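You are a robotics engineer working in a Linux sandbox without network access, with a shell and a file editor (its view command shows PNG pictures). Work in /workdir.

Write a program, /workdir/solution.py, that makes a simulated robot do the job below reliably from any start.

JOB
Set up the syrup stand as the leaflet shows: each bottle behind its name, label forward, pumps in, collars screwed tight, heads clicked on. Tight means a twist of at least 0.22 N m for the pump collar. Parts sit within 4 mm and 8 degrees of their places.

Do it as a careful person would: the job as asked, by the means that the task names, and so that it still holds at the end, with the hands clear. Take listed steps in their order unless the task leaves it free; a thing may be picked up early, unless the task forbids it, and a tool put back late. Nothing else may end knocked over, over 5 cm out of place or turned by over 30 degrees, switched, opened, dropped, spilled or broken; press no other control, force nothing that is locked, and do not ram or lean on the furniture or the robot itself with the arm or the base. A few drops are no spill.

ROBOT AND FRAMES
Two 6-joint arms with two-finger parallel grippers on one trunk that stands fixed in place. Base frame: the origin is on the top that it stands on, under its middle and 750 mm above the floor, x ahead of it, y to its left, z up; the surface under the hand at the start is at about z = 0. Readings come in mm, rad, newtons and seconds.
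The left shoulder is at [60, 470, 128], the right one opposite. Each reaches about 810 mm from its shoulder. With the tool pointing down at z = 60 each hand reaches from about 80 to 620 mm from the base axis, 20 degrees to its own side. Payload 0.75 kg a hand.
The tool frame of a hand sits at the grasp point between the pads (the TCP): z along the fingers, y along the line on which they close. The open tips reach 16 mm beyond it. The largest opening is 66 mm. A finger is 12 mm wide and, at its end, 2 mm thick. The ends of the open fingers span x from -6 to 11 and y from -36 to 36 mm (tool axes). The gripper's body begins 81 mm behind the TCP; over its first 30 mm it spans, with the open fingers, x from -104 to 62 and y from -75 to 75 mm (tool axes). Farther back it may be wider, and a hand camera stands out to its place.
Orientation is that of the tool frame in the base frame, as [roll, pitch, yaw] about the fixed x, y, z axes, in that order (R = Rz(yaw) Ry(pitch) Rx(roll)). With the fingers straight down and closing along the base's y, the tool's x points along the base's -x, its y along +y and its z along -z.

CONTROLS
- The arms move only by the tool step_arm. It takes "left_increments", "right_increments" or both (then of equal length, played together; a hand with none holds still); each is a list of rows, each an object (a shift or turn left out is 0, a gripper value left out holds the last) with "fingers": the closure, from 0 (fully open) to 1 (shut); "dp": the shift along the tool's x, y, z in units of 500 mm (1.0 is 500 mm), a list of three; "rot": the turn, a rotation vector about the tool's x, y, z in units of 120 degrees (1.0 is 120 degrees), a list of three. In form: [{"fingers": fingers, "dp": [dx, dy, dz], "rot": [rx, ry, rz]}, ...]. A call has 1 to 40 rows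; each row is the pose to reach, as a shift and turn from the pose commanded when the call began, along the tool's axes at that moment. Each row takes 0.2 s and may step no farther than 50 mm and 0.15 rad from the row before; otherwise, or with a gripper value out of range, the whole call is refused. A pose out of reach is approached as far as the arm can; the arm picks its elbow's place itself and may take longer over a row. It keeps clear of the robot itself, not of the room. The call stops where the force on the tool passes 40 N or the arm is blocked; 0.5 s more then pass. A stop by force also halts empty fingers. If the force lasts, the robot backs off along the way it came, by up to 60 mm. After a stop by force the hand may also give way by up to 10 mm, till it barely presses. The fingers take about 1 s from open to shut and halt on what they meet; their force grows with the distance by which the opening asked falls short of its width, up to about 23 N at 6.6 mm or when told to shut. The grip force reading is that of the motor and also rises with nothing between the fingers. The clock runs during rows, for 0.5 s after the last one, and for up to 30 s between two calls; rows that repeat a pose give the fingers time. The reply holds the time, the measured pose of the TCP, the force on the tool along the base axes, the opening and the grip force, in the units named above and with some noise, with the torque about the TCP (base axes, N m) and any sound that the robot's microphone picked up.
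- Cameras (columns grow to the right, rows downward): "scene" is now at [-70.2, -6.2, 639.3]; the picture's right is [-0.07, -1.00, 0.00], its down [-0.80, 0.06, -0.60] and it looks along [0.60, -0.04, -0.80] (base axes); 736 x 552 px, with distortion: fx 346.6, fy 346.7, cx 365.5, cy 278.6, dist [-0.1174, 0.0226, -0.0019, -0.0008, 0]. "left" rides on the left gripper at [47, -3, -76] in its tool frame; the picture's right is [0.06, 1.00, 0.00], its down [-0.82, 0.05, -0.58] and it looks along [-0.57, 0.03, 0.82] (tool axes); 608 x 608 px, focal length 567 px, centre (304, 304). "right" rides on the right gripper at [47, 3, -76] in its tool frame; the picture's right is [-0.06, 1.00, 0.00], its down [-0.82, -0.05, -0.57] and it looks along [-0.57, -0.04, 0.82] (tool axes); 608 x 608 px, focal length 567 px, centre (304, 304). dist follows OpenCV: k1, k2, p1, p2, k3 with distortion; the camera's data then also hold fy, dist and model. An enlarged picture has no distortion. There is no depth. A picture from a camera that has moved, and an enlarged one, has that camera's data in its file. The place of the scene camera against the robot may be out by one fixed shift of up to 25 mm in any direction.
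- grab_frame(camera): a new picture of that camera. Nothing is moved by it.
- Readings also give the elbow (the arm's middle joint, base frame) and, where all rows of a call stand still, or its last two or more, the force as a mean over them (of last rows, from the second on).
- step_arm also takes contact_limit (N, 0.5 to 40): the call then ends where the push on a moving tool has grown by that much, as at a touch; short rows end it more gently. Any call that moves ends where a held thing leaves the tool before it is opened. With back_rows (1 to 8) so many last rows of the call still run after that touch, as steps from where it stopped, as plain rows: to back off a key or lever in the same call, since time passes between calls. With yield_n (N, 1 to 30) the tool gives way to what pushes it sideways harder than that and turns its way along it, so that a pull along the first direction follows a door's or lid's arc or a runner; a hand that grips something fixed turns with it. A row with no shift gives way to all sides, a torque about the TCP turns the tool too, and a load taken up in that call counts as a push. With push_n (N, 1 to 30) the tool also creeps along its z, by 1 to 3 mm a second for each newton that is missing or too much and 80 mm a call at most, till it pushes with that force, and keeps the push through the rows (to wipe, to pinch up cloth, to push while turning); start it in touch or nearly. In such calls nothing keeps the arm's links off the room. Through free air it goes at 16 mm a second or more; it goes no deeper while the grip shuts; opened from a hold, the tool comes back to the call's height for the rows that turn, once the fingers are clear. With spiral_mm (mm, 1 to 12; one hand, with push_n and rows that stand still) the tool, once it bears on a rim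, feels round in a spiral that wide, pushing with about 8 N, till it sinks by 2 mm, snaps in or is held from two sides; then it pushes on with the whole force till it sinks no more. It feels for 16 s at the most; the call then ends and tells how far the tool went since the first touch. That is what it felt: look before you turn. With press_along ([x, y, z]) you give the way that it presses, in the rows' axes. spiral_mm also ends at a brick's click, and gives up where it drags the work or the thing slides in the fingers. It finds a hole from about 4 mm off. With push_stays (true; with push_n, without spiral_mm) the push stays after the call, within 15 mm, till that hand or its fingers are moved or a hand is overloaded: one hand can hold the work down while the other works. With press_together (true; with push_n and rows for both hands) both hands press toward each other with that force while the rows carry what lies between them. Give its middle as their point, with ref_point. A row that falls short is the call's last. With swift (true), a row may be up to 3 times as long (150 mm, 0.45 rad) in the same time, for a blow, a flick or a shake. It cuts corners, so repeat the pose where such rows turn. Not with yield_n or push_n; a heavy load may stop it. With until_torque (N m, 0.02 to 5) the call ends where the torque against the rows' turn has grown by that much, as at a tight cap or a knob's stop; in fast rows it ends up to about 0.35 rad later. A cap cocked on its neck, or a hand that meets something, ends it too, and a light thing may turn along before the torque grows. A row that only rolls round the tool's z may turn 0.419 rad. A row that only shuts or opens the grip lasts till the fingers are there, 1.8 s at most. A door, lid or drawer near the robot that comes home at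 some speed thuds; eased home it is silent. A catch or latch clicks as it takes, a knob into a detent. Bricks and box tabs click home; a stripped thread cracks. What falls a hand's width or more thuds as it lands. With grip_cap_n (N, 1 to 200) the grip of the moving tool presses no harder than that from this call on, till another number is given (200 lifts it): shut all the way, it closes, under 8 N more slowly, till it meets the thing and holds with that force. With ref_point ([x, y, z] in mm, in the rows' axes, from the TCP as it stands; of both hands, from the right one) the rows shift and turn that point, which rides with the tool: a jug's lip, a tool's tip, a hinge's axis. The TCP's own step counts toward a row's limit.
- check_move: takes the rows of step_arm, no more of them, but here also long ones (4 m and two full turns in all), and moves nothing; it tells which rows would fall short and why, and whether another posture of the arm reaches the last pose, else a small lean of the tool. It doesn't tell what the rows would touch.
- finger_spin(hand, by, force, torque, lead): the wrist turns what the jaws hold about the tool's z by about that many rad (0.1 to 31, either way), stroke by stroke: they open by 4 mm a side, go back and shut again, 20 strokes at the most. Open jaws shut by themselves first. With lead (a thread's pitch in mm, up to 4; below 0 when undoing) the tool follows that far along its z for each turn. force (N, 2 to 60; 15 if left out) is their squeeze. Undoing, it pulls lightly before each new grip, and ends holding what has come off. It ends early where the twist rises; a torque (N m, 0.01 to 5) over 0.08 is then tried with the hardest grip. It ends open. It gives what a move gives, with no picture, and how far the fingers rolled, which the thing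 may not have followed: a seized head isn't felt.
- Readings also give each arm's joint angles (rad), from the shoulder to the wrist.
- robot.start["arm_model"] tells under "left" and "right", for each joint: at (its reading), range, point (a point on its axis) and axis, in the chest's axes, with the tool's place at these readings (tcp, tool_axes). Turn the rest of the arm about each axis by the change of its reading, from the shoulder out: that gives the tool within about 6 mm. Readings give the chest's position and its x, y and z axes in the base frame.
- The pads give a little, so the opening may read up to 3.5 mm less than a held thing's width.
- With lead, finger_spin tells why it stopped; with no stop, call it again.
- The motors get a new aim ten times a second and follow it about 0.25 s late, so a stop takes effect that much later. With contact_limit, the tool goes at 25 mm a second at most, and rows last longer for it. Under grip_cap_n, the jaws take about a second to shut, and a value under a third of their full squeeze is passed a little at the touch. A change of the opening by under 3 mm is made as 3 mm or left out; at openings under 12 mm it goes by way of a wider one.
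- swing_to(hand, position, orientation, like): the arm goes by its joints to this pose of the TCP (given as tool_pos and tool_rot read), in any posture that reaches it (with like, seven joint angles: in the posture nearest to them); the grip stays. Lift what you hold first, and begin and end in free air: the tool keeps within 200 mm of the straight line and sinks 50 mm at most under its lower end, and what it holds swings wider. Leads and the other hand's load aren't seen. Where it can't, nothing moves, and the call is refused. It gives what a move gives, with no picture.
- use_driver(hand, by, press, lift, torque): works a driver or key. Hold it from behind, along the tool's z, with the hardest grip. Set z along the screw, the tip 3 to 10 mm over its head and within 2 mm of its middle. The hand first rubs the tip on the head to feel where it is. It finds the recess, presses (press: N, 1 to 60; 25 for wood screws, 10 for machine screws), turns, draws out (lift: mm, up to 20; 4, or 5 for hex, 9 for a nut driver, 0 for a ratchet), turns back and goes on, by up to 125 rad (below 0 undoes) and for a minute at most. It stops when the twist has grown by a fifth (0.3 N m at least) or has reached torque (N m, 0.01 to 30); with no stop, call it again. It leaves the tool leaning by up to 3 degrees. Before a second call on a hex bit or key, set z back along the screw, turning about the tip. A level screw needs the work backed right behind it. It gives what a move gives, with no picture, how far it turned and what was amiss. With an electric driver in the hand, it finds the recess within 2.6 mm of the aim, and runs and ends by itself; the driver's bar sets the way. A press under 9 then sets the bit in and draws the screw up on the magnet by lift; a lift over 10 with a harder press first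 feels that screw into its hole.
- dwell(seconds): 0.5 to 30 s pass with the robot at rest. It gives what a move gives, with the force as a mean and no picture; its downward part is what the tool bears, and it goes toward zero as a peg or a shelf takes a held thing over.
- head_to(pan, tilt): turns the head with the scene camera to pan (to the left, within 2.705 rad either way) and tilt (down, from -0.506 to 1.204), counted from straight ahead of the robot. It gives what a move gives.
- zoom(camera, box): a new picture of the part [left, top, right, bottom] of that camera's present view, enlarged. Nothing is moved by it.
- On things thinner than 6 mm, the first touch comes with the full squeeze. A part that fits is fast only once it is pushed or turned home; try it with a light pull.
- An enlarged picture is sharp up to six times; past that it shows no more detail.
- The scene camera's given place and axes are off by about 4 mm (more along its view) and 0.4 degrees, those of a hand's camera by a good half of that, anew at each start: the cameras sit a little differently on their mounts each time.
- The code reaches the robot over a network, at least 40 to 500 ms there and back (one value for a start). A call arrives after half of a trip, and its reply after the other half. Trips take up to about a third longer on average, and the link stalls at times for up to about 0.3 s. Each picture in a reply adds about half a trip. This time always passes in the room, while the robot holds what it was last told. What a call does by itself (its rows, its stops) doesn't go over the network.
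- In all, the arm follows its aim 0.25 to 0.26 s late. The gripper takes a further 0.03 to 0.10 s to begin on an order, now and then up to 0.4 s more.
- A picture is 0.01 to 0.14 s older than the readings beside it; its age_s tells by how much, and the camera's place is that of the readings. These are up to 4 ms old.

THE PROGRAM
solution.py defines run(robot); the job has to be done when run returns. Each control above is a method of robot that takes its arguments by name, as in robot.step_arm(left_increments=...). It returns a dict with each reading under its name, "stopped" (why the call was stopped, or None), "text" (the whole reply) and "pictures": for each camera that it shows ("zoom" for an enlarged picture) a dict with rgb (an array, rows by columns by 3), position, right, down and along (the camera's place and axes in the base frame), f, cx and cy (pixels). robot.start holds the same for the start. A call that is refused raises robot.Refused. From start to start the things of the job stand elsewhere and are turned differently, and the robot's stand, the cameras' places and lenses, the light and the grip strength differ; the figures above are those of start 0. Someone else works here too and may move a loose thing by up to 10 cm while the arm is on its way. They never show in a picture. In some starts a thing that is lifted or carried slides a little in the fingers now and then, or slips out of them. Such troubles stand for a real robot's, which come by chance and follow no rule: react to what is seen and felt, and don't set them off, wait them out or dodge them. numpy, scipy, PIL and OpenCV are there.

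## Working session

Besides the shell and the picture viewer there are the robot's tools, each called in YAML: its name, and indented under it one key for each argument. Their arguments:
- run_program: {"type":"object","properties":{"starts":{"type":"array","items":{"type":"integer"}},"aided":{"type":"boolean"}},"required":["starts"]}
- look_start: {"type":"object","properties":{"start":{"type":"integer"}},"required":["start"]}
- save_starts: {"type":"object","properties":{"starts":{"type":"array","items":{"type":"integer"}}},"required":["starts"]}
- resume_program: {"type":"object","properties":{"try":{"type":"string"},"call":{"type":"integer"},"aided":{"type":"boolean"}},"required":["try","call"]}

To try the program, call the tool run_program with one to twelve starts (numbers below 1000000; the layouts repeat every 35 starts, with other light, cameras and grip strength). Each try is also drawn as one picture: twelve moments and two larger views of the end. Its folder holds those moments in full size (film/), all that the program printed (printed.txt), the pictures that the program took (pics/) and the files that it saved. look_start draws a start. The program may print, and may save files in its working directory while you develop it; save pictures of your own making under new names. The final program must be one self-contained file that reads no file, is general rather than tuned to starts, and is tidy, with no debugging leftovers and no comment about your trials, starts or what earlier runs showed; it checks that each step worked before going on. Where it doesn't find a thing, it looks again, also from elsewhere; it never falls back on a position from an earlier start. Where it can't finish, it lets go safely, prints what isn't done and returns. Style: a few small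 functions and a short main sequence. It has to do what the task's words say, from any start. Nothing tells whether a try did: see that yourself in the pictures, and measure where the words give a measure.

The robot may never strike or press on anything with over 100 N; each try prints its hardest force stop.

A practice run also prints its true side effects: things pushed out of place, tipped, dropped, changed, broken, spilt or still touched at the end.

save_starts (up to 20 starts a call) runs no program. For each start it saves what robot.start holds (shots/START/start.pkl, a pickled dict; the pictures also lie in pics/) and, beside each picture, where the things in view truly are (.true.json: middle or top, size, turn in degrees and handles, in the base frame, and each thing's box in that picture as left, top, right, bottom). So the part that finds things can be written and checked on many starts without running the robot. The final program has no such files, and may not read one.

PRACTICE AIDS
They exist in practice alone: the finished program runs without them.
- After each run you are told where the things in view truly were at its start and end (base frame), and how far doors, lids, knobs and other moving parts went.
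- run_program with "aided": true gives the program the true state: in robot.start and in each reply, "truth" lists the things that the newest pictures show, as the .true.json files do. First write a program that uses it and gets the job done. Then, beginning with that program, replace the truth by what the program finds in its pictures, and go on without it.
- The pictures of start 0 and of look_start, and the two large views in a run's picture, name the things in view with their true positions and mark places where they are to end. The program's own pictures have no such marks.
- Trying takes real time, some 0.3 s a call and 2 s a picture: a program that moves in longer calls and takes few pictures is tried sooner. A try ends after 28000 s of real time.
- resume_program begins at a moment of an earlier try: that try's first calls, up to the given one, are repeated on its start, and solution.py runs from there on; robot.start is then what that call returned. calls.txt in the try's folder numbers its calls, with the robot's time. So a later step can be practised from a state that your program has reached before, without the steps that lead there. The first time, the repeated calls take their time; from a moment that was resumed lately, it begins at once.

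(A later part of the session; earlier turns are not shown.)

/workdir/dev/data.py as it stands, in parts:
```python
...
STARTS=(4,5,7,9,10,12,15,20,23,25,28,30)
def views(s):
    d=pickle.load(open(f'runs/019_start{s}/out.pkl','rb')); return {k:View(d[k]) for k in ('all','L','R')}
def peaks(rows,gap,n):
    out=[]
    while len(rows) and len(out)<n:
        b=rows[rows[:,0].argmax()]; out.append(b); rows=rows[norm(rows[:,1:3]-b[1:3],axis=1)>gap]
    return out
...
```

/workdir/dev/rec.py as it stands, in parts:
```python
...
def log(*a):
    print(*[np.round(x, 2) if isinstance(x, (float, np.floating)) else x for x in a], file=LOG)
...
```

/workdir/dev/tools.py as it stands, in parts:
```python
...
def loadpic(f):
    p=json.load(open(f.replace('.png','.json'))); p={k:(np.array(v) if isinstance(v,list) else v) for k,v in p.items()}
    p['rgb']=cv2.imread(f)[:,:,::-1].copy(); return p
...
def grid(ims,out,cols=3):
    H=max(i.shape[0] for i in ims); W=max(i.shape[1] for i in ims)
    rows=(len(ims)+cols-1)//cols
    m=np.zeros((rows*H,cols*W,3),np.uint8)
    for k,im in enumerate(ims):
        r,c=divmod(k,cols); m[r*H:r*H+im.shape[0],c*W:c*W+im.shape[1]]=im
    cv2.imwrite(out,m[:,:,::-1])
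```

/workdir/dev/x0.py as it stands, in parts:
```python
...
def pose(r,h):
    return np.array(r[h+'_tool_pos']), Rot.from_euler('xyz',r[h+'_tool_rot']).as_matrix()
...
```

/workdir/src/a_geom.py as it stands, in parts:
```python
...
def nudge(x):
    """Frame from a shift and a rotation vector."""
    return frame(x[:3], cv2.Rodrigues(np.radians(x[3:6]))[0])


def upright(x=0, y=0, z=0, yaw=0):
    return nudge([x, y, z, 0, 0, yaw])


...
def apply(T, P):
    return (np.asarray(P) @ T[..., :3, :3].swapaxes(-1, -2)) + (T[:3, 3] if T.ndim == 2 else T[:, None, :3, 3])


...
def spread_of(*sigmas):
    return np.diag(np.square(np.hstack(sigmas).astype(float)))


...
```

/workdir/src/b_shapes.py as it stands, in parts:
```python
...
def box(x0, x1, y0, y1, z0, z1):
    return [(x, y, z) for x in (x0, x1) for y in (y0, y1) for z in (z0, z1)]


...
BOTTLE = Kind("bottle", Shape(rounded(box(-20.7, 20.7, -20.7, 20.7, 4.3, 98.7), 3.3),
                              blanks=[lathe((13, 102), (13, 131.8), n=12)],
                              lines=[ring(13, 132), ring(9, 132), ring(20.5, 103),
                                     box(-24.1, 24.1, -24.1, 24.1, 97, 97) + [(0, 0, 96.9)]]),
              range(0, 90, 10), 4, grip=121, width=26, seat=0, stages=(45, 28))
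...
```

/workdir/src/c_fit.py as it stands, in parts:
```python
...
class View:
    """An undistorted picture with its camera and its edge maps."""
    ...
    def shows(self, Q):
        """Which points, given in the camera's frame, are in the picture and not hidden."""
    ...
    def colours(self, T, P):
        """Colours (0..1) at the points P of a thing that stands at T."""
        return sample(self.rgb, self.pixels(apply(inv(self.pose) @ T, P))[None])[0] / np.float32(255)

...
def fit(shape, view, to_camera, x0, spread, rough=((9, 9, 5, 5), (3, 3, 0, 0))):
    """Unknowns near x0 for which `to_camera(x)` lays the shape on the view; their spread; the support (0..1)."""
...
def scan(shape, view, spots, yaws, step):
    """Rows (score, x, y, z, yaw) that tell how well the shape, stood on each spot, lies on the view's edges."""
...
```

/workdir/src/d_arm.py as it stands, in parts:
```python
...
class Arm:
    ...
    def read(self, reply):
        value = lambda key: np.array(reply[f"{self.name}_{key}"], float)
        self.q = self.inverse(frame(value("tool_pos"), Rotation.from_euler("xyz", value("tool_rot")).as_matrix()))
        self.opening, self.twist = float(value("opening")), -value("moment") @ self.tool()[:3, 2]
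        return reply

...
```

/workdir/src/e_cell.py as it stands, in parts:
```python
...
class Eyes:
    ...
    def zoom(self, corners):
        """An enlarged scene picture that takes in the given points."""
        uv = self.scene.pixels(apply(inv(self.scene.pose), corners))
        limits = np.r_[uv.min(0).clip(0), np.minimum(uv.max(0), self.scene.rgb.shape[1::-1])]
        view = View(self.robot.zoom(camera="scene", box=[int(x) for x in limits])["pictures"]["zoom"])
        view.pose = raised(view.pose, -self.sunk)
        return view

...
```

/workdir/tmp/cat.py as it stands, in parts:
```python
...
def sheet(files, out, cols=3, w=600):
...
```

```bash
cd /workdir; ls runs/020_start3 | head -30; head -120 runs/020_start3/log.txt | cut -c1-190
```

```text
calls.txt
film
film.png
log.txt
o001_bottle.jpg
o002_bottle.jpg
o003_bottle.jpg
o004_bottle.jpg
o005_stand.jpg
o006_bottle.jpg
o007_bottle.jpg
o008_bottle.jpg
o009_bottle.jpg
o010_bottle.jpg
o011_stand.jpg
o012_bottle.jpg
o013_bottle.jpg
o014_bottle.jpg
o015_bottle.jpg
o016_bottle.jpg
o017_bottle.jpg
o018_bottle.jpg
o019_bottle.jpg
o020_stand.jpg
o021_bottle.jpg
o022_stand.jpg
o023_bottle.jpg
o024_bottle.jpg
o025_bottle.jpg
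o026_bottle.jpg
    #5 t6 locate scene stand (265.4 -48.0 -0.4 yaw 0 lean 0.0) moved [-0.6  2.  -0.4] [ 0.  -0.   0.1] sup 0.94
    #5 t6 locate scene stand (265.7 35.2 -0.6 yaw -0 lean 0.0) moved [-0.3  1.2 -0.6] [-0.   0.  -0.4] sup 0.66
    #5 t6 locate scene stand (265.5 -48.5 -0.3 yaw 0 lean 0.0) moved [-0.5 25.5 -0.3] [-0.  -0.   0.1] sup 0.94
    #5 t6 locate scene stand (265.6 -133.4 0.1 yaw 0 lean 0.0) moved [-0.4  0.6  0.1] [-0.  -0.   0.3] sup 0.70
    #5 t6 locate scene stand (265.6 -49.1 -0.4 yaw 0 lean 0.0) moved [-6.4 24.9 -0.4] [-0.  -0.  -8.9] sup 0.94
    #5 t6 locate scene stand (457.4 172.3 0.4 yaw -5 lean 0.0) moved [-0.6  0.3  0.4] [ 0.  -0.  -1.6] sup 0.66
    #5 t6 locate scene stand (265.4 -48.5 -0.2 yaw 0 lean 0.0) moved [ 5.4 25.5 -0.2] [-0.  -0.   0.1] sup 0.96
    #5 t6 locate scene stand (265.7 -72.3 -0.4 yaw 0 lean 0.0) moved [-12.3   1.7  -0.4] [ 0.  -0.  -8.9] sup 0.93
    #5 t6 locate scene stand (494.6 180.3 1.0 yaw 8 lean 0.0) moved [12.6  2.3  1. ] [ 0. -0. -1.] sup 0.67
    #5 t6 locate scene stand (482.1 16.4 -0.8 yaw -5 lean 0.0) moved [-11.9   0.4  -0.8] [-0.  -0.   7.3] sup 0.59
    #5 t6 locate scene stand (293.8 -53.2 0.5 yaw -20 lean 0.0) moved [3.8 2.8 0.5] [ 0.  -0.   0.9] sup 0.51
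    #5 t6 locate scene stand (448.0 162.8 0.5 yaw -8 lean 0.0) moved [8.  8.8 0.5] [0.  0.  3.6] sup 0.62
    #5 t6 locate scene stand (265.7 35.8 -0.7 yaw -1 lean 0.0) moved [-12.3 -22.2  -0.7] [ 0.  -0.   8.4] sup 0.66
    #5 t6 locate scene stand (490.6 157.4 0.5 yaw 17 lean 0.0) moved [8.6 3.4 0.5] [ 0.  -0.   2.1] sup 0.58
    #5 t6 locate scene stand (265.8 21.9 -0.7 yaw -0 lean 0.0) moved [-18.2   5.9  -0.7] [-0.  -0.   8.8] sup 0.67
    #5 t6 locate scene stand (444.1 109.6 -0.3 yaw -14 lean 0.0) moved [-1.9 -2.4 -0.3] [ 0.   0.  -2.4] sup 0.56
#5 t6 FOUND stand [('(265.4 -48.0 -0.4 yaw 0 lean 0.0)', np.float64(0.9), 0)]
    #6 t6 locate scene stand (266.4 -48.0 -2.3 yaw 0 lean 0.0) moved [ 0.9 -0.  -1.8] [-0.  -0.   0.1] sup 0.94
    #6 t6 locate scene leaflet (566.4 107.1 0.1 yaw 6 lean 0.0) moved [-3.6 -2.9  0.1] [ 0.  -0.   1.9] sup 0.91
    #6 t6 locate scene leaflet (568.8 -14.2 0.0 yaw 2 lean 0.0) moved [-1.2 -4.2  0. ] [ 0.  -0.   1.9] sup 0.63
    #6 t6 locate scene leaflet (560.6 101.6 0.2 yaw 8 lean 0.0) moved [-9.4 41.6  0.2] [-0.  -0.   4.3] sup 0.73
    #6 t6 locate scene leaflet (571.5 50.3 0.1 yaw 6 lean 0.0) moved [1.5 0.3 0.1] [-0.   0.   1.7] sup 0.86
    #6 t6 locate scene leaflet (555.2 204.6 0.3 yaw 6 lean 0.0) moved [5.2 4.6 0.3] [ 0.   0.  -2.1] sup 0.68
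    #6 t6 locate scene leaflet (563.0 107.4 1.2 yaw 5 lean 0.0) moved [33.  -2.6  1.2] [-0.   0.   9.2] sup 0.95
    #6 t6 locate scene leaflet (565.8 -13.4 0.9 yaw 2 lean 0.0) moved [35.8 -3.4  0.9] [-0.   0.  10.2] sup 0.64
    #6 t6 locate scene leaflet (499.6 3.3 -0.0 yaw -13 lean 0.0) moved [-0.4  3.3 -0. ] [-0. -0. -1.] sup 0.56
    #6 t6 locate scene leaflet (562.5 107.0 1.3 yaw 5 lean 0.0) moved [32.5  7.   1.3] [-0.   0.   9.2] sup 0.93
    #6 t6 locate scene leaflet (551.9 314.7 0.0 yaw -1 lean 0.0) moved [11.9 -5.3  0. ] [ 0.  0. -5.] sup 0.60
    #6 t6 locate scene leaflet (560.8 141.5 0.4 yaw 6 lean 0.0) moved [10.8  1.5  0.4] [ 0.   0.  -1.9] sup 0.65
    #6 t6 locate scene leaflet (556.6 217.6 -0.4 yaw 4 lean 0.0) moved [ 16.6 -42.4  -0.4] [-0.   0.   0.1] sup 0.63
    #6 t6 locate scene leaflet (575.3 -25.0 0.0 yaw 4 lean 0.0) moved [ 5.3 15.   0. ] [-0.   0.   4.2] sup 0.63
    #6 t6 locate scene leaflet (566.1 -10.7 0.9 yaw 2 lean 0.0) moved [26.1 -0.7  0.9] [-0.   0.   6.4] sup 0.63
    #6 t6 locate scene leaflet (553.9 104.5 0.7 yaw 5 lean 0.0) moved [33.9 -5.5  0.7] [-0.   0.  12.6] sup 0.57
    #6 t6 locate scene leaflet (540.5 290.4 0.2 yaw 8 lean 0.0) moved [10.5 -9.6  0.2] [ 0.   0.  -3.8] sup 0.49
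    #6 t6 locate scene leaflet (489.9 261.6 -0.2 yaw 6 lean 0.0) moved [-0.1  1.6 -0.2] [-0.  -0.   1.9] sup 0.56
    #6 t6 locate scene leaflet (559.1 107.7 1.0 yaw 3 lean 0.0) moved [ 29.1 -12.3   1. ] [-0.  0. 15.] sup 0.55
    #6 t6 locate scene leaflet (565.6 -9.4 1.0 yaw 2 lean 0.0) moved [35.6 -9.4  1. ] [-0.   0.  10.3] sup 0.60
    #6 t6 locate scene leaflet (538.5 260.0 -0.4 yaw 6 lean 0.0) moved [ 8.5 -0.  -0.4] [ 0.  -0.   1.7] sup 0.57
#6 t6 FOUND leaflet [('(566.4 107.1 0.1 yaw 6 lean 0.0)', np.float64(0.85), 0)]
    #6 t6 locate scene rack (387.3 -277.7 -0.4 yaw 1 lean 0.0) moved [ 1.3  0.3 -0.4] [-0.  -0.   0.6] sup 0.87
    #6 t6 locate scene rack (494.0 -34.4 0.2 yaw 5 lean 0.0) moved [0.  3.6 0.2] [-0.  -0.   0.4] sup 0.58
    #6 t6 locate scene rack (385.9 -276.8 0.9 yaw 1 lean 0.0) moved [23.9  1.2  0.9] [  0.    0.  -13.9] sup 0.88
    #6 t6 locate scene rack (358.3 119.6 -0.3 yaw -2 lean 0.0) moved [-9.7  1.6 -0.3] [ 0.  -0.   2.7] sup 0.56
    #6 t6 locate scene rack (385.4 -276.5 1.4 yaw 1 lean 0.0) moved [29.4 -4.5  1.4] [  0.    0.  -13.9] sup 0.88
    #6 t6 locate scene rack (474.6 131.1 0.3 yaw -4 lean 0.0) moved [-1.4  1.1  0.3] [ 0.  -0.   0.7] sup 0.62
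    #6 t6 locate scene rack (351.7 -270.5 0.2 yaw 19 lean 0.0) moved [ 1.7 -4.5  0.2] [-0.   0.   4.2] sup 0.55
    #6 t6 locate scene rack (491.8 -16.1 0.2 yaw 7 lean 0.0) moved [ 3.8 -8.1  0.2] [ 0.  -0.   1.9] sup 0.53
    #6 t6 locate scene rack (382.2 11.0 0.2 yaw 10 lean 0.0) moved [-3.8 13.   0.2] [-0.   0.   0.3] sup 0.61
    #6 t6 locate scene rack (430.8 123.0 0.2 yaw -4 lean 0.0) moved [ 2.8 -1.   0.2] [0.  0.  1.1] sup 0.64
    #6 t6 locate scene rack (346.4 -91.5 0.2 yaw 2 lean 0.0) moved [2.4 0.5 0.2] [-0.   0.  -2.8] sup 0.66
    #6 t6 locate scene rack (267.6 -66.0 0.4 yaw 0 lean 0.0) moved [-4.4  2.   0.4] [-0.   0.   0.1] sup 0.66
    #6 t6 locate scene rack (446.6 -39.1 -0.1 yaw 7 lean 0.0) moved [ 0.6 -1.1 -0.1] [-0.  -0.  -3.4] sup 0.72
    #6 t6 locate scene rack (208.9 -79.3 0.1 yaw 1 lean 0.0) moved [-3.1  0.7  0.1] [-0.   0.  -3.9] sup 0.46
    #6 t6 locate scene rack (430.9 150.9 -0.3 yaw -22 lean 0.0) moved [-3.1 -3.1 -0.3] [-0.  -0.  -1.8] sup 0.66
    #6 t6 locate scene rack (403.7 117.0 0.1 yaw 22 lean 0.0) moved [-0.3 -1.   0.1] [ 0. -0.  2.] sup 0.61
    #6 t6 locate scene rack (386.2 -37.1 -0.2 yaw 2 lean 0.0) moved [-5.8  6.9 -0.2] [ 0.  -0.  -3.4] sup 0.60
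    #6 t6 locate scene rack (482.9 170.9 -0.3 yaw -10 lean 0.0) moved [-5.1 10.9 -0.3] [-0.  -0.  -4.7] sup 0.50
    #6 t6 locate scene rack (443.6 -14.3 0.1 yaw 6 lean 0.0) moved [ 3.6 -0.3  0.1] [-0.  0.  1.] sup 0.69
    #6 t6 locate scene rack (355.0 79.1 0.5 yaw -2 lean 0.0) moved [-1.   3.1  0.5] [0. 0. 3.] sup 0.60
    #6 t6 locate scene rack (364.8 159.8 0.2 yaw 6 lean 0.0) moved [-3.2 -0.2  0.2] [-0.  -0.   1.2] sup 0.63
    #6 t6 locate scene rack (325.1 -253.4 0.0 yaw 20 lean 0.0) moved [-0.9  0.6  0. ] [-0.   0.  -0.5] sup 0.44
    #6 t6 locate scene rack (375.8 61.6 -0.2 yaw 6 lean 0.0) moved [-4.2 -8.4 -0.2] [-0.  -0.   0.6] sup 0.61
    #6 t6 locate scene rack (386.2 -275.9 1.1 yaw 1 lean 0.0) moved [ 12.2 -21.9   1.1] [  0.    0.  -18.5] sup 0.80
    #6 t6 locate scene rack (372.4 112.5 -0.7 yaw 8 lean 0.0) moved [-7.6  6.5 -0.7] [-0.  -0.  -6.7] sup 0.64
    #6 t6 locate scene rack (496.9 137.3 0.1 yaw 6 lean 0.0) moved [  2.9 -10.7   0.1] [0. 0. 1.] sup 0.58
    #6 t6 locate scene rack (439.2 11.9 0.4 yaw 8 lean 0.0) moved [5.2 1.9 0.4] [-0.   0.  -1.9] sup 0.66
    #6 t6 locate scene rack (380.8 -258.8 0.8 yaw 15 lean 0.0) moved [  6.8 -10.8   0.8] [ 0.   0.  -5.2] sup 0.60
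    #6 t6 locate scene rack (387.4 -278.0 -0.6 yaw 0 lean 0.0) moved [ 7.4 24.  -0.6] [-0. -0. 10.] sup 0.98
    #6 t6 locate scene rack (299.3 80.5 -0.1 yaw 20 lean 0.0) moved [-2.7  4.5 -0.1] [-0.  -0.  -0.3] sup 0.58
#6 t6 FOUND rack [('(387.3 -277.7 -0.4 yaw 1 lean 0.0)', np.float64(0.86), 0)]
slots [118, 3, 37] stand (266.4 -48.0 0.0 yaw 0 lean 0.0) sunk -2.28
    #8 t6 locate scene bottle (293.9 136.2 0.2 yaw 23 lean 0.0) moved [1.9 0.2 0.2] [-0.  -0.   2.8] sup 0.92
    #8 t6 locate scene bottle (377.0 55.9 0.2 yaw 80 lean 0.0) moved [ 1.  -0.1  0.2] [-0.   0.  -0.2] sup 0.84
    #8 t6 locate scene bottle (220.3 253.8 0.1 yaw 13 lean 0.0) moved [0.3 1.8 0.1] [-0.  -0.   2.6] sup 0.88
    #8 t6 locate scene bottle (433.3 67.8 0.2 yaw -1 lean 0.0) moved [ 1.3 -0.2  0.2] [-0.  -0.  -1.3] sup 0.54
    #8 t6 locate scene bottle (318.7 57.2 0.2 yaw 5 lean 0.0) moved [2.7 1.2 0.2] [-0.   0.   4.7] sup 0.52
    #8 t6 locate scene bottle (457.5 15.8 -0.2 yaw -6 lean 0.0) moved [-2.5 -0.2 -0.2] [ 0.   0.  -6.1] sup 0.44
    #8 t6 locate scene bottle (337.6 -216.0 0.1 yaw 67 lean 0.0) moved [ 1.6 -0.   0.1] [-0.   0.  -3.4] sup 0.52
#8 t6 FOUND bottle [('(293.9 136.2 0.2 yaw 23 lean 0.0)', np.float64(0.87), 136), ('(377.0 55.9 0.2 yaw 80 lean 0.0)', np.float64(0.81), 351), ('(220.3 253.8 0.1 yaw 13 lean 0.0)', np.float6
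    #8 t6 locate scene collar (107.5 -204.8 0.1 yaw 0 lean 0.0) moved [ 0.5 -1.8  0.1] [-0. -0.  0.] sup 0.90
    #8 t6 locate scene collar (328.7 -225.8 -0.2 yaw 0 lean 0.0) moved [-0.3  1.2 -0.2] [0. 0. 0.] sup 0.91
    #8 t6 locate scene collar (211.2 -238.4 -0.3 yaw -0 lean 0.0) moved [-0.8  0.6 -0.3] [-0.  0. -0.] sup 0.86
    #8 t6 locate scene collar (229.8 -301.1 0.2 yaw -0 lean 0.0) moved [-0.2 -2.1  0.2] [ 0. -0. -0.] sup 0.58
    #8 t6 locate scene collar (143.4 -316.3 0.4 yaw 0 lean 0.0) moved [ 0.4 -2.3  0.4] [-0. -0.  0.] sup 0.62
#8 t6 FOUND collar [('(328.7 -225.8 -0.2 yaw 0 lean 0.0)', np.float64(0.9), 0), ('(107.5 -204.8 0.1 yaw 0 lean 0.0)', np.float64(0.89), 0), ('(211.2 -238.4 -0.3 yaw -0 lean 0.0)', np.float64
    #8 t6 locate scene head (481.9 94.3 1.2 yaw -170 lean 0.0) moved [ 5.9 -2.7  1.2] [-0. -0. -0.] sup 0.77
    #8 t6 locate scene head (232.5 -299.3 0.0 yaw -70 lean 0.0) moved [-0.5 -0.3  0. ] [ 0.   0.  -0.3] sup 0.90
    #8 t6 locate scene head (147.4 -312.3 0.2 yaw -72 lean 0.0) moved [ 1.4 -1.3  0.2] [-0.   0.  -2.3] sup 0.95
    #8 t6 locate scene head (296.6 -374.8 0.1 yaw -22 lean 0.0) moved [ 0.6 -0.8  0.1] [ 0.   0.  -1.9] sup 0.91
    #8 t6 locate scene head (303.0 -211.9 -0.5 yaw -48 lean 0.0) moved [-2.   0.1 -0.5] [-0. -0.  2.] sup 0.67
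    #8 t6 locate scene head (191.4 -226.9 0.1 yaw -11 lean 0.0) moved [0.4 0.1 0.1] [-0.  -0.  -0.7] sup 0.57
    #8 t6 locate scene head (227.7 -162.5 1.1 yaw 80 lean 0.0) moved [ 6.7 -4.5  1.1] [ 0. -0.  0.] sup 0.63
    #8 t6 locate scene head (434.0 -289.5 -0.0 yaw 170 lean 0.0) moved [-0.   0.5 -0. ] [-0.  -0.  -0.2] sup 0.47
#8 t6 FOUND head [('(147.4 -312.3 0.2 yaw -72 lean 0.0)', np.float64(0.89), 0), ('(232.5 -299.3 0.0 yaw -70 lean 0.0)', np.float64(0.87), 0), ('(296.6 -374.8 0.1 yaw -22 lean 0.0)', np.float
   #9 t54 travel left (206.2 121.3 215.0 yaw -68 tilt 0)
    cal sup 0.82 [-0.48  0.06 -0.36 -0.71 -0.54  0.44] [  4.54 -12.23   0.35]
   #11 t59 travel left (123.8 -47.8 215.0 yaw -3 tilt 0)
    cal sup 0.89 [-0.19 -0.15 -0.01 -0.71 -0.75  0.73] [  4.26 -15.     0.65]
   #13 t64 travel left (98.9 184.1 215.0 yaw -48 tilt 15)
    cal sup 0.81 [ 0.11 -0.31  0.02 -0.79 -0.67  1.03] [  2.17 -16.59  -0.06]
   #15 t69 travel left (421.3 392.9 215.0 yaw -113 tilt 30)
    cal sup 0.84 [ 0.18 -0.29 -0.02 -0.78 -0.61  1.11] [  1.56 -16.95  -0.32]
   #17 t73 travel left (266.7 94.6 215.0 yaw -93 tilt 0)
    cal sup 0.85 [ 0.25 -0.28 -0.12 -0.81 -0.54  1.19] [  1.53 -16.79  -0.12]
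   #19 t80 travel left (342.1 21.0 215.0 yaw -178 tilt 15)
    cal sup 0.85 [ 0.25 -0.28 -0.1  -0.81 -0.55  1.2 ] [  1.42 -16.7   -0.24]
CAL left [  0.25  -0.28  -0.1   -0.81  -0.55   1.2    0.26  -0.71  -1.24   0.16  -0.03   0.03   1.42 -16.7   -0.24   0.06  -0.03   0.01]
   #23 t94 travel right (196.2 -211.8 215.0 yaw 64 tilt 0)
    cal sup 0.84 [-1.31 -0.27  0.34  2.91 -0.5   0.48] [  1.15 -19.11  -0.72]
   #25 t99 travel right (124.5 -36.6 215.0 yaw -1 tilt 0)
    cal sup 0.91 [-1.09 -0.58  0.57  3.27  0.03  0.67] [  3.34 -18.54  -1.11]
   #27 t104 travel right (86.6 -266.2 215.0 yaw 44 tilt 15)
    cal sup 0.89 [-0.91 -0.44  0.4   3.3   0.2   0.89] [  5.16 -19.38  -1.76]
   #29 t109 travel right (390.3 -498.7 215.0 yaw 109 tilt 30)
    cal sup 0.85 [-0.78 -0.15  0.39  3.29  0.12  1.06] [  6.2  -20.43  -2.04]
   #31 t114 travel right (257.2 -123.7 215.0 yaw 89 tilt 15)
    cal sup 0.86 [-0.7  -0.15  0.15  3.37  0.3   1.17] [  7.25 -21.8   -1.14]
   #33 t121 travel right (406.9 -131.8 215.0 yaw 174 tilt 0)
    cal sup 0.91 [-0.71 -0.14  0.12  3.37  0.31  1.17] [  7.35 -21.85  -1.14]
CAL right [ -0.71  -0.14   0.12   3.37   0.31   1.17   1.47   0.37   0.78  -0.31  -0.17  -0.08   7.35 -21.85  -1.14   0.22  -0.12  -0.03]
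```

```bash
cd /workdir; sed -n '121,$p' runs/020_start3/log.txt | grep -v 'locate scene \(collar\|head\)' | head -90 | cut -c1-170; echo; grep -n 'faces\|PICK\|==\|recover' runs/020_start1/log.txt | head -20 | cut -c1-170
```

```text
    #37 t129 locate scene bottle (293.8 136.2 0.2 yaw 23 lean 0.0) moved [-0.1  0.   0. ] [-0.  -0.   0.1] sup 0.92
    #37 t129 locate scene bottle (377.0 55.9 0.2 yaw 80 lean 0.0) moved [ 0. -0.  0.] [-0.   0.  -0.1] sup 0.84
    #37 t129 locate scene bottle (220.3 253.8 0.1 yaw 13 lean 0.0) moved [-0. -0. -0.] [-0.  -0.   0.2] sup 0.88
== #37 t129 set_bottle -85
   faces {180: 0.8}
   #38 t129 PICK bottle (293.9 136.2 0.2 yaw -157 lean 0.0) cost 24
   #40 t138 travel left (277.6 157.1 167.1 yaw -52 tilt 30)
    #41 t138 locate o001_bottle (293.9 135.7 0.8 yaw -159 lean 0.0) moved [ 0.  -0.5  0.6] [ 0.  -0.  -1.5] sup 0.52
    #43 t141 locate o002_bottle (294.2 135.5 0.6 yaw -160 lean 0.0) moved [ 0.3 -0.2 -0.2] [-0.   0.  -1.3] sup 0.55
     #44 t143 settle 1 [-0.5  0.5  0.4]
    #47 t146 locate o003_bottle (289.7 135.0 32.9 yaw -158 lean 2.8) moved [-4.3 -4.  -3.2] [ 0.4 -2.3  1.9] sup 0.48
   #47 t146 PICKED bottle left open 26.0 grip pt [ 0.1 -0.8 12.1]
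   #48 t150 travel left (265.7 -127.1 186.6 yaw -78 tilt 30)
    #49 t150 locate o004_bottle (267.0 -135.8 58.2 yaw -179 lean 1.4) moved [ 2.1 -0.5  0. ] [0.2 1.1 1.2] sup 0.63
    #49 t150 locate o005_stand (266.4 -48.0 0.0 yaw 0 lean 0.0) moved [0. 0. 0.] [-0.  0.  0.] sup 0.00
     #54 t156 settle 4 [-0.2 -0.5 -1.2]
      [55 step_arm t=158] stopped in row 2 (left hand): the force on the tool changed by as much as was asked; the commanded pose now li
    #56 t160 lower True off [-1.8 -0.6  0.5] [-0.7, -0.6, 1.9]
    #59 t164 locate o006_bottle (266.3 -134.5 12.1 yaw -180 lean 0.6) moved [-0.3 -1.4  2.1] [0.6 0.1 0.2] sup 0.67
    #62 t170 locate scene bottle (377.0 55.9 0.2 yaw 80 lean 0.0) moved [-0.  -0.1  0. ] [-0.  0. -0.] sup 0.84
    #62 t170 locate scene bottle (220.3 253.7 0.1 yaw 13 lean 0.0) moved [-0.  -0.1  0.1] [-0. -0. -0.] sup 0.87
    #63 t170 locate scene bottle (265.7 -133.7 12.3 yaw -179 lean 0.6) moved [-0.6  0.8  0.2] [-0. -0.  1.] sup 0.69
   faces {0: 0.87}
== #63 t170 set_bottle 0
   faces {90: 0.79}
   #64 t170 PICK bottle (377.0 55.9 0.2 yaw 170 lean 0.0) cost 12
   #66 t180 travel left (382.8 68.4 172.4 yaw -115 tilt 15)
    #67 t180 locate o007_bottle (377.4 56.7 3.0 yaw 170 lean 0.0) moved [0.4 0.8 2.8] [ 0. -0. -0.] sup 0.64
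    #69 t184 locate o008_bottle (377.6 56.8 2.9 yaw 170 lean 0.0) moved [ 0.2  0.1 -0. ] [ 0.   0.  -0.2] sup 0.63
     #72 t188 settle 3 [-0.1 -0.9 -0.2]
    #75 t191 locate o009_bottle (375.2 59.3 37.2 yaw 169 lean 1.3) moved [-1.2  1.9 -1.7] [ 0.1 -0.5 -0.3] sup 0.68
   #75 t191 PICKED bottle left open 25.8 grip pt [ 2.9 -1.   8.8]
   #76 t194 travel left (267.2 -48.8 185.3 yaw -104 tilt 15)
    #77 t194 locate o010_bottle (269.2 -49.7 64.2 yaw 180 lean 0.9) moved [-0.2 -0.4 -0.1] [ 0.1 -0.1 -0.5] sup 0.70
    #77 t194 locate o011_stand (266.4 -48.0 0.0 yaw 0 lean 0.0) moved [0. 0. 0.] [-0.  0.  0.] sup 0.00
     #78 t197 settle 0 [0.6 0.5 0.5]
      [79 step_arm t=199] stopped in row 10 (left hand): the force on the tool changed by as much as was asked; the commanded pose now l
    #79 t199 lower True off [-1.  -0.4  2.7] [2.3, -2.8, 2.1]
    #82 t203 locate o012_bottle (265.6 -48.6 12.0 yaw -179 lean 0.7) moved [-0.8 -0.5  2. ] [ 0.7 -0.1  0.6] sup 0.71
    #85 t210 locate scene bottle (220.4 253.8 0.1 yaw 12 lean 0.0) moved [ 0. -0.  0.] [-0.  -0.  -0.1] sup 0.86
    #86 t210 locate scene bottle (264.1 -48.2 11.8 yaw -179 lean 0.7) moved [-1.5  0.3 -0.2] [ 0. -0.  0.] sup 0.68
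   faces {0: 0.57}
!! recover #86 t210 a label does not face forward
    #88 t210 locate scene bottle (264.2 -48.2 11.7 yaw -180 lean 0.7) moved [ 0.1  0.1 -0.1] [ 0.  -0.  -0.6] sup 0.87
    #88 t210 locate scene bottle (220.3 253.8 0.1 yaw 12 lean 0.0) moved [-0. -0.  0.] [-0.  -0.  -0.1] sup 0.86
   faces {0: 0.57}
   #90 t218 travel left (255.0 118.8 215.0 yaw -89 tilt 15)
    #91 t218 locate o013_bottle (265.5 -45.9 12.6 yaw -177 lean 0.7) moved [1.4 2.4 0.8] [-0. -0.  2.] sup 0.77
   faces {0: 0.57, 270: 0.06}
   #93 t230 travel right (265.9 -210.0 215.0 yaw 93 tilt 15)
    #94 t230 locate o014_bottle (266.1 -48.8 8.9 yaw -179 lean 0.7) moved [ 0.5 -2.9 -3.7] [ 0.   0.  -2.1] sup 0.75
   faces {0: 0.57, 270: 0.06}
   #95 t236 travel right (320.6 -53.0 215.0 yaw -179 tilt 15)
    #96 t236 locate o015_bottle (266.7 -49.3 12.0 yaw -179 lean 0.7) moved [ 0.6 -0.5  3.2] [-0.   0.   0.3] sup 0.77
   faces {0: 0.57, 270: 0.06, 180: 0.0}
   #96 t236 PICK bottle (266.7 -49.3 12.0 yaw -89 lean 0.7) cost 0
   #99 t251 travel right (267.0 -47.2 186.0 yaw -59 tilt 1)
    #100 t251 locate o016_bottle (265.1 -48.5 12.1 yaw -89 lean 0.7) moved [-1.6  0.8  0.1] [ 0.   0.  -0.3] sup 0.79
    #102 t255 locate o017_bottle (264.6 -48.3 11.8 yaw -89 lean 0.7) moved [-0.5  0.2 -0.3] [-0.  -0.   0.1] sup 0.63
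     #103 t256 settle 1 [ 0.5 -0.8 -0.1]
    #106 t260 locate o018_bottle (262.9 -49.4 51.3 yaw -90 lean 0.6) moved [-0.9  2.  -1.4] [-0.1  1.  -0.7] sup 0.73
   #106 t260 PICKED bottle right open 26.9 grip pt [ 1.2 -0.7  9.2]
   #108 t272 travel right (265.9 -49.2 185.3 yaw -149 tilt 1)
    #109 t272 locate o019_bottle (267.1 -48.9 62.3 yaw -180 lean 1.3) moved [ 0.   0.4 -0.4] [-0.3  0.2  0.4] sup 0.72
    #109 t272 locate o020_stand (266.4 -47.9 -0.1 yaw 0 lean 0.0) moved [ 0.   0.2 -0.1] [-0. -0. -0.] sup 0.82
     #114 t279 settle 4 [ 0.3 -0.2 -1.6]
      [115 step_arm t=280] stopped in row 4 (right hand): the force on the tool changed by as much as was asked; the commanded pose now l
      [116 step_arm t=281] stopped in row 3 (right hand): the force on the tool changed by as much as was asked; the commanded pose now l
    #116 t281 lower False off [ 0.4  1.5 15.3] [1.2, 2.5, -2.7]
   #118 t284 travel right (266.3 -49.0 185.7 yaw -149 tilt 2)
    #119 t284 locate o021_bottle (265.2 -50.8 56.8 yaw 179 lean 0.1) moved [1.1 0.2 0.2] [ 0.   0.3 -0.6] sup 0.71
    #119 t284 locate o022_stand (266.3 -48.0 -0.1 yaw 0 lean 0.0) moved [-0.1  0.  -0.1] [-0. -0. -0.] sup 0.81
      [120 step_arm t=286] stopped in row 3 (right hand): the force on the tool changed by as much as was asked; the commanded pose now l
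    #121 t289 lower True off [1.6 1.8 2. ] [0.3, 0.6, -0.4]
    #124 t293 locate o023_bottle (267.7 -47.4 12.0 yaw -180 lean 0.5) moved [1.4 0.6 2.1] [ 0.5 -0.2  0.1] sup 0.77
    #128 t304 locate scene bottle (220.3 253.7 0.2 yaw 13 lean 0.0) moved [-0.  -0.1  0.1] [-0. -0. -0.] sup 0.86
    #129 t304 locate scene bottle (265.4 -47.0 11.8 yaw -179 lean 0.5) moved [-2.3  0.4 -0.2] [-0.  -0.   0.8] sup 0.68
   faces {0: 0.04}
!! recover #129 t304 a label does not face forward
    #131 t304 locate scene bottle (265.1 -46.6 12.1 yaw -177 lean 0.5) moved [-0.3  0.3  0.3] [-0.  -0.   1.6] sup 0.83
    #131 t304 locate scene bottle (220.3 253.8 0.1 yaw 13 lean 0.0) moved [-0.  -0.   0.1] [-0.  -0.  -0.1] sup 0.86
   faces {0: 0.04}
   #133 t312 travel left (255.5 119.7 215.0 yaw -89 tilt 15)
    #134 t312 locate o024_bottle (266.9 -44.6 12.7 yaw -177 lean 0.5) moved [1.5 2.4 0.9] [-0.   0.   1.5] sup 0.78
   faces {0: 0.04, 270: 0.76}
   #134 t312 PICK bottle (266.9 -44.6 12.7 yaw 93 lean 0.5) cost 0
   #137 t325 travel right (267.4 -43.0 186.6 yaw 93 tilt 1)
    #138 t325 locate o025_bottle (266.9 -49.0 12.0 yaw 91 lean 0.5) moved [-0.  -4.4 -0.7] [ 0.  -0.  -2.1] sup 0.76
    #140 t328 locate o026_bottle (267.0 -48.6 10.1 yaw 90 lean 0.5) moved [ 0.1  0.4 -1.9] [ 0. -0. -0.] sup 0.65
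     #143 t332 settle 3 [-0.3 -0.1  1. ]

152:== #36 t138 set_bottle -85
153:   faces {180: 0.01}
156:   faces {180: 0.01, 90: 0.88}
157:   #39 t146 PICK bottle (160.3 97.6 1.2 yaw 147 lean 0.0) cost 13
163:   #51 t172 PICKED bottle right open 26.0 grip pt [-0.6  0.1  7.7]
180:   faces {0: 0.66, 270: 0.35}
181:!! recover #66 t198 a label does not face forward
191:   faces {0: 0.95, 270: 0.35}
192:   #69 t198 PICK bottle (264.9 -157.6 11.4 yaw -179 lean 0.1) cost 0
198:   #78 t223 PICKED bottle right open 26.6 grip pt [-0.8  0.   9.6]
214:   faces {0: 0.55, 270: 0.3}
215:!! recover #89 t244 a label does not face forward
225:   faces {0: 0.55, 270: 0.33}
228:   faces {0: 0.55, 270: 0.33, 90: 0.0}
229:   #94 t255 PICK bottle (265.2 -156.0 10.1 yaw -0 lean 0.5) cost 0
235:   #105 t276 PICKED bottle right open 26.6 grip pt [0.7 0.1 8.7]
252:   faces {0: 0.0, 270: 0.31}
253:!! recover #118 t307 a label does not face forward
263:   faces {0: 0.0, 270: 0.32}
266:   faces {0: 0.0, 270: 0.32, 90: 0.0}
```

```bash
cd /workdir; ls runs/020_start3/pics | head -40; cat tmp/cat.py; grep -n "zoom" runs/020_start3/calls.txt | head -20 | cut -c1-140
```

```text
000_left.json
000_left.png
000_right.json
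000_right.png
000_scene.json
000_scene.png
005_scene.json
005_scene.png
006_zoom.json
006_zoom.png
007_zoom.json
007_zoom.png
009_zoom.json
009_zoom.png
011_zoom.json
011_zoom.png
014_left.json
014_left.png
017_left.json
017_left.png
019_left.json
019_left.png
022_left.json
022_left.png
024_left.json
024_left.png
027_left.json
027_left.png
033_right.json
033_right.png
036_right.json
036_right.png
038_right.json
038_right.png
041_right.json
041_right.png
043_right.json
043_right.png
046_right.json
046_right.png
import sys, cv2, numpy as np
def sheet(files, out, cols=3, w=600):
    ims=[]
    for f in files:
        im=cv2.imread(f) if isinstance(f,str) else f
        s=w/max(im.shape[:2])
        im=cv2.resize(im,None,fx=s,fy=s,interpolation=cv2.INTER_AREA if s<1 else cv2.INTER_CUBIC)
        if isinstance(f,str): cv2.putText(im,f.split('/')[-1],(4,16),0,0.5,(0,255,255),1)
        ims.append(im)
    H=max(i.shape[0] for i in ims); W=max(i.shape[1] for i in ims)
    rows=(len(ims)+cols-1)//cols
    m=np.zeros((rows*H,cols*W,3),np.uint8)
    for k,im in enumerate(ims):
        r,c=divmod(k,cols); m[r*H:r*H+im.shape[0],c*W:c*W+im.shape[1]]=im
    cv2.imwrite(out,m)
if __name__=='__main__':
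    sheet(sys.argv[4:],sys.argv[1],int(sys.argv[2]),int(sys.argv[3]))
5:5 5.7 s zoom
6:6 17.9 s zoom
7:7 23.7 s zoom
8:8 23.9 s zoom
36:36 129.4 s zoom
37:37 129.6 s zoom
38:38 131.0 s zoom
61:61 170.2 s zoom
62:62 170.3 s zoom
63:63 171.6 s zoom
64:64 172.0 s zoom
84:84 209.7 s zoom
85:85 209.8 s zoom
86:86 211.0 s zoom
87:87 211.5 s zoom
88:88 211.6 s zoom
89:89 212.9 s zoom
127:127 303.6 s zoom
128:128 303.7 s zoom
129:129 304.8 s zoom
```

```bash
cd /workdir; ls runs/020_start3/pics/*zoom.png | tr '\n' ' '; ls runs/020_start1/pics/*zoom.png | tr '\n' ' '; python3 - <<'E'
import glob,sys
sys.path.insert(0,'tmp')
from cat import sheet
a=sorted(glob.glob('runs/020_start3/pics/*zoom.png')); b=sorted(glob.glob('runs/020_start1/pics/*zoom.png'))
sheet([a[6],a[9],a[13],b[6],b[9],b[12]],'tmp/a.png',3,500)
E
```

```text
runs/020_start3/pics/006_zoom.png runs/020_start3/pics/007_zoom.png runs/020_start3/pics/009_zoom.png runs/020_start3/pics/011_zoom.png runs/020_start3/pics/049_zoom.png runs/020_start3/pics/050_zoom.png runs/020_start3/pics/051_zoom.png runs/020_start3/pics/078_zoom.png runs/020_start3/pics/079_zoom.png runs/020_start3/pics/080_zoom.png runs/020_start3/pics/081_zoom.png runs/020_start3/pics/105_zoom.png runs/020_start3/pics/106_zoom.png runs/020_start3/pics/107_zoom.png runs/020_start3/pics/108_zoom.png runs/020_start3/pics/109_zoom.png runs/020_start3/pics/110_zoom.png runs/020_start3/pics/154_zoom.png runs/020_start3/pics/155_zoom.png runs/020_start3/pics/156_zoom.png runs/020_start3/pics/157_zoom.png runs/020_start3/pics/158_zoom.png runs/020_start3/pics/159_zoom.png runs/020_start3/pics/186_zoom.png runs/020_start3/pics/187_zoom.png runs/020_start3/pics/188_zoom.png runs/020_start3/pics/189_zoom.png runs/020_start3/pics/190_zoom.png runs/020_start3/pics/191_zoom.png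 runs/020_start3/pics/229_zoom.png runs/020_start3/pics/230_zoom.png runs/020_start3/pics/231_zoom.png runs/020_start3/pics/232_zoom.png runs/020_start3/pics/233_zoom.png runs/020_start3/pics/234_zoom.png runs/020_start3/pics/262_zoom.png runs/020_start3/pics/263_zoom.png runs/020_start3/pics/264_zoom.png runs/020_start1/pics/004_zoom.png runs/020_start1/pics/005_zoom.png runs/020_start1/pics/007_zoom.png runs/020_start1/pics/009_zoom.png runs/020_start1/pics/048_zoom.png runs/020_start1/pics/049_zoom.png runs/020_start1/pics/050_zoom.png runs/020_start1/pics/082_zoom.png runs/020_start1/pics/083_zoom.png runs/020_start1/pics/084_zoom.png runs/020_start1/pics/085_zoom.png runs/020_start1/pics/087_zoom.png runs/020_start1/pics/088_zoom.png runs/020_start1/pics/109_zoom.png runs/020_start1/pics/110_zoom.png runs/020_start1/pics/111_zoom.png runs/020_start1/pics/112_zoom.png runs/020_start1/pics/113_zoom.png runs/020_start1/pics/114_zoom.png runs/020_start1/pics/142_zoom.png runs/020_start1/pics/143_zoom.png runs/020_start1/pics/144_zoom.png runs/020_start1/pics/145_zoom.png runs/020_start1/pics/146_zoom.png runs/020_start1/pics/147_zoom.png runs/020_start1/pics/173_zoom.png runs/020_start1/pics/174_zoom.png runs/020_start1/pics/175_zoom.png runs/020_start1/pics/176_zoom.png runs/020_start1/pics/177_zoom.png runs/020_start1/pics/178_zoom.png runs/020_start1/pics/205_zoom.png runs/020_start1/pics/206_zoom.png runs/020_start1/pics/207_zoom.png 
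```

View /workdir/tmp/a.png

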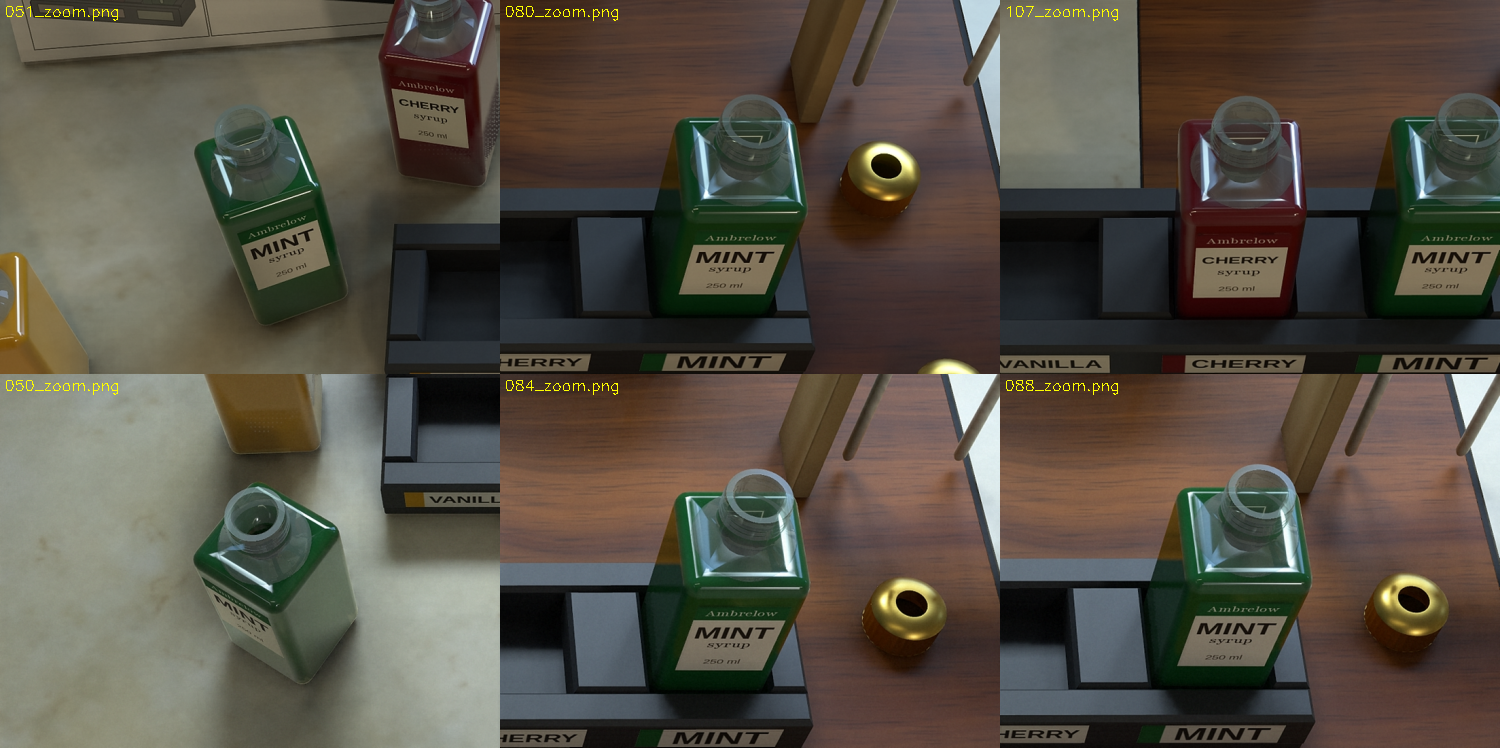

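```bash
cd /workdir; cat dev/tools.py; cat > tmp/lab.py <<'E'
exec(open('dev/data.py').read())
from PIL import Image
def pic(f):
    d=json.load(open(f[:-4]+'.json')); d=d.get('camera',d); d['rgb']=np.array(Image.open(f).convert('RGB')); return d
print(json.load(open('runs/020_start3/pics/051_zoom.json')))
E
python3 tmp/lab.py; python3 -c "
import pickle
d=pickle.load(open('/workdir/tmp/world.pkl','rb')); print(type(d), list(d)[:3] if isinstance(d,dict) else len(d)); k=list(d)[0]; print(str(d[k])[:600])"
```

```text
import numpy as np, cv2, json, pickle
from scipy.spatial.transform import Rotation as Rot
def loadpic(f):
    p=json.load(open(f.replace('.png','.json'))); p={k:(np.array(v) if isinstance(v,list) else v) for k,v in p.items()}
    p['rgb']=cv2.imread(f)[:,:,::-1].copy(); return p
def bright(im,g=0.55):
    return (255*(im/255.)**g).astype(np.uint8)
def show(im,out,s=1):
    if s!=1: im=cv2.resize(im,None,fx=s,fy=s,interpolation=cv2.INTER_CUBIC)
    cv2.imwrite(out,im[:,:,::-1])
def grid(ims,out,cols=3):
    H=max(i.shape[0] for i in ims); W=max(i.shape[1] for i in ims)
    rows=(len(ims)+cols-1)//cols
    m=np.zeros((rows*H,cols*W,3),np.uint8)
    for k,im in enumerate(ims):
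        r,c=divmod(k,cols); m[r*H:r*H+im.shape[0],c*W:c*W+im.shape[1]]=im
    cv2.imwrite(out,m[:,:,::-1])
{'position': [-80.6, 0.2, 628.4], 'right': [0.0013, -1.0, 0.0], 'down': [-0.8685, -0.0011, -0.4957], 'along': [0.4957, 0.0006, -0.8685], 'f': 2052.8, 'cx': 808.1, 'cy': 444.7, 'age_s': 0.033}
<class 'dict'> [4, 5, 7]
(array([[-9.12428178e-04, -8.68571292e-01,  4.95563395e-01,
        -6.45489597e+01],
       [-9.99997979e-01,  1.68043198e-03,  1.10409415e-03,
        -9.58094890e-01],
       [-1.79174506e-03, -4.95561386e-01, -8.68571069e-01,
         6.28398745e+02],
       [ 0.00000000e+00,  0.00000000e+00,  0.00000000e+00,
         1.00000000e+00]]), [array([[  1.,   0.,   0., 263.],
       [  0.,   1.,   0., -80.],
       [  0.,   0.,   1.,   0.],
       [  0.,   0.,   0.,   1.]]), array([[ 9.99999793e-01, -6.43340803e-04, -2.33948960e-06,
         3.85675048e+02],
       [ 6.43340803e-04,  9.99999793e
```

```bash
cd /workdir; cat > tmp/lab.py <<'E'
exec(open('dev/data.py').read())
from tools import loadpic
def patch(view,T):
    P=grid((25,26),(-22,22.1,0.5),(30,98,1))
    return view.colours(T,P).reshape(89,-1,3).swapaxes(0,1)[::-1]
out=[]
def add(view,T,tag):
    for yaw in range(0,360,90):
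        F=T@upright(yaw=yaw); eye=apply(inv(F),view.pose[:3,3])-(25,0,60)
        if eye[0]>0.15*norm(eye) and view.shows(apply(inv(view.pose)@F,box(25,25,-18,18,40,80))).all(): out.append((patch(view,F),eye[0]/norm(eye),tag))
def findall(view,tag,zs=(0,),area=((60,450),(-220,330)),n=3,sure=.62):
    for z in zs:
        sp=grid((*area[0],4),(*area[1],4),(z,z+1)); sp=sp[view.shows(apply(inv(view.pose),sp+[0,0,100]))]
        if not len(sp): continue
        for b in peaks(scan(BOTTLE.shape,view,sp,BOTTLE.yaws,4),50,n):
            T=upright(*b[1:]); x,_,s=fit(BOTTLE.shape,view,lambda x:inv(view.pose)@T@nudge(x),np.zeros(6),spread_of(4,4,4,.01,.01,4))
            if s>sure and b[0]>.55: add(view,T@nudge(x),tag)
for s in STARTS: findall(views(s)['L'],'%d'%s)
for s in (1,3):
    for f in sorted(glob.glob(f'runs/020_start{s}/pics/*zoom.png'))[4:]:
        p=loadpic(f)
        if p['f']>1500: findall(View(p),'z%d'%s,(8,),n=1)
    for f in sorted(glob.glob(f'runs/020_start{s}/pics/*_left.png')+glob.glob(f'runs/020_start{s}/pics/*_right.png')):
        p=loadpic(f)
        if p['position'][2]>270 and f[-13:-10]!='000' and int(f.split('/')[-1][:3])<130: findall(View(p),'h%d'%s,(4,),n=2,sure=.6)
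pickle.dump(out,open('tmp/patches.pkl','wb')); print(len(out))
E
time python3 tmp/lab.py
```

```text
95
real	1m29.301s
user	1m38.508s
sys	0m2.350s
```

```bash
cd /workdir; cat > tmp/lab2.py <<'E'
import pickle,cv2,numpy as np
out=pickle.load(open('tmp/patches.pkl','rb'))
def score(p):
    # rows: z=97..30 ; cols y=-22..22 step .5
    a=np.log(p[97-76:97-62,12:-12].min(2)+0.04)
    ink=cv2.morphologyEx(a,cv2.MORPH_BLACKHAT,np.ones((1,11),np.uint8))
    return np.percentile(ink,85)
r=sorted([(score(p),p,c,t) for p,c,t in out],key=lambda x:-x[0])
W=16; m=np.zeros(((len(r)+W-1)//W*150,W*92,3),np.uint8)
for k,(s,p,c,t) in enumerate(r):
    im=cv2.resize((255*p[:,::1]**.6).astype(np.uint8),(89,130)); i,j=divmod(k,W); m[i*150:i*150+130,j*92:j*92+89]=im[:,:,::-1]
    cv2.putText(m,'%.2f %s %.1f'%(s,t,c),(j*92,i*150+143),0,.38,(0,255,255),1)
cv2.imwrite('tmp/a.png',m)
E
python3 tmp/lab2.py
```

```text
(no output)
```

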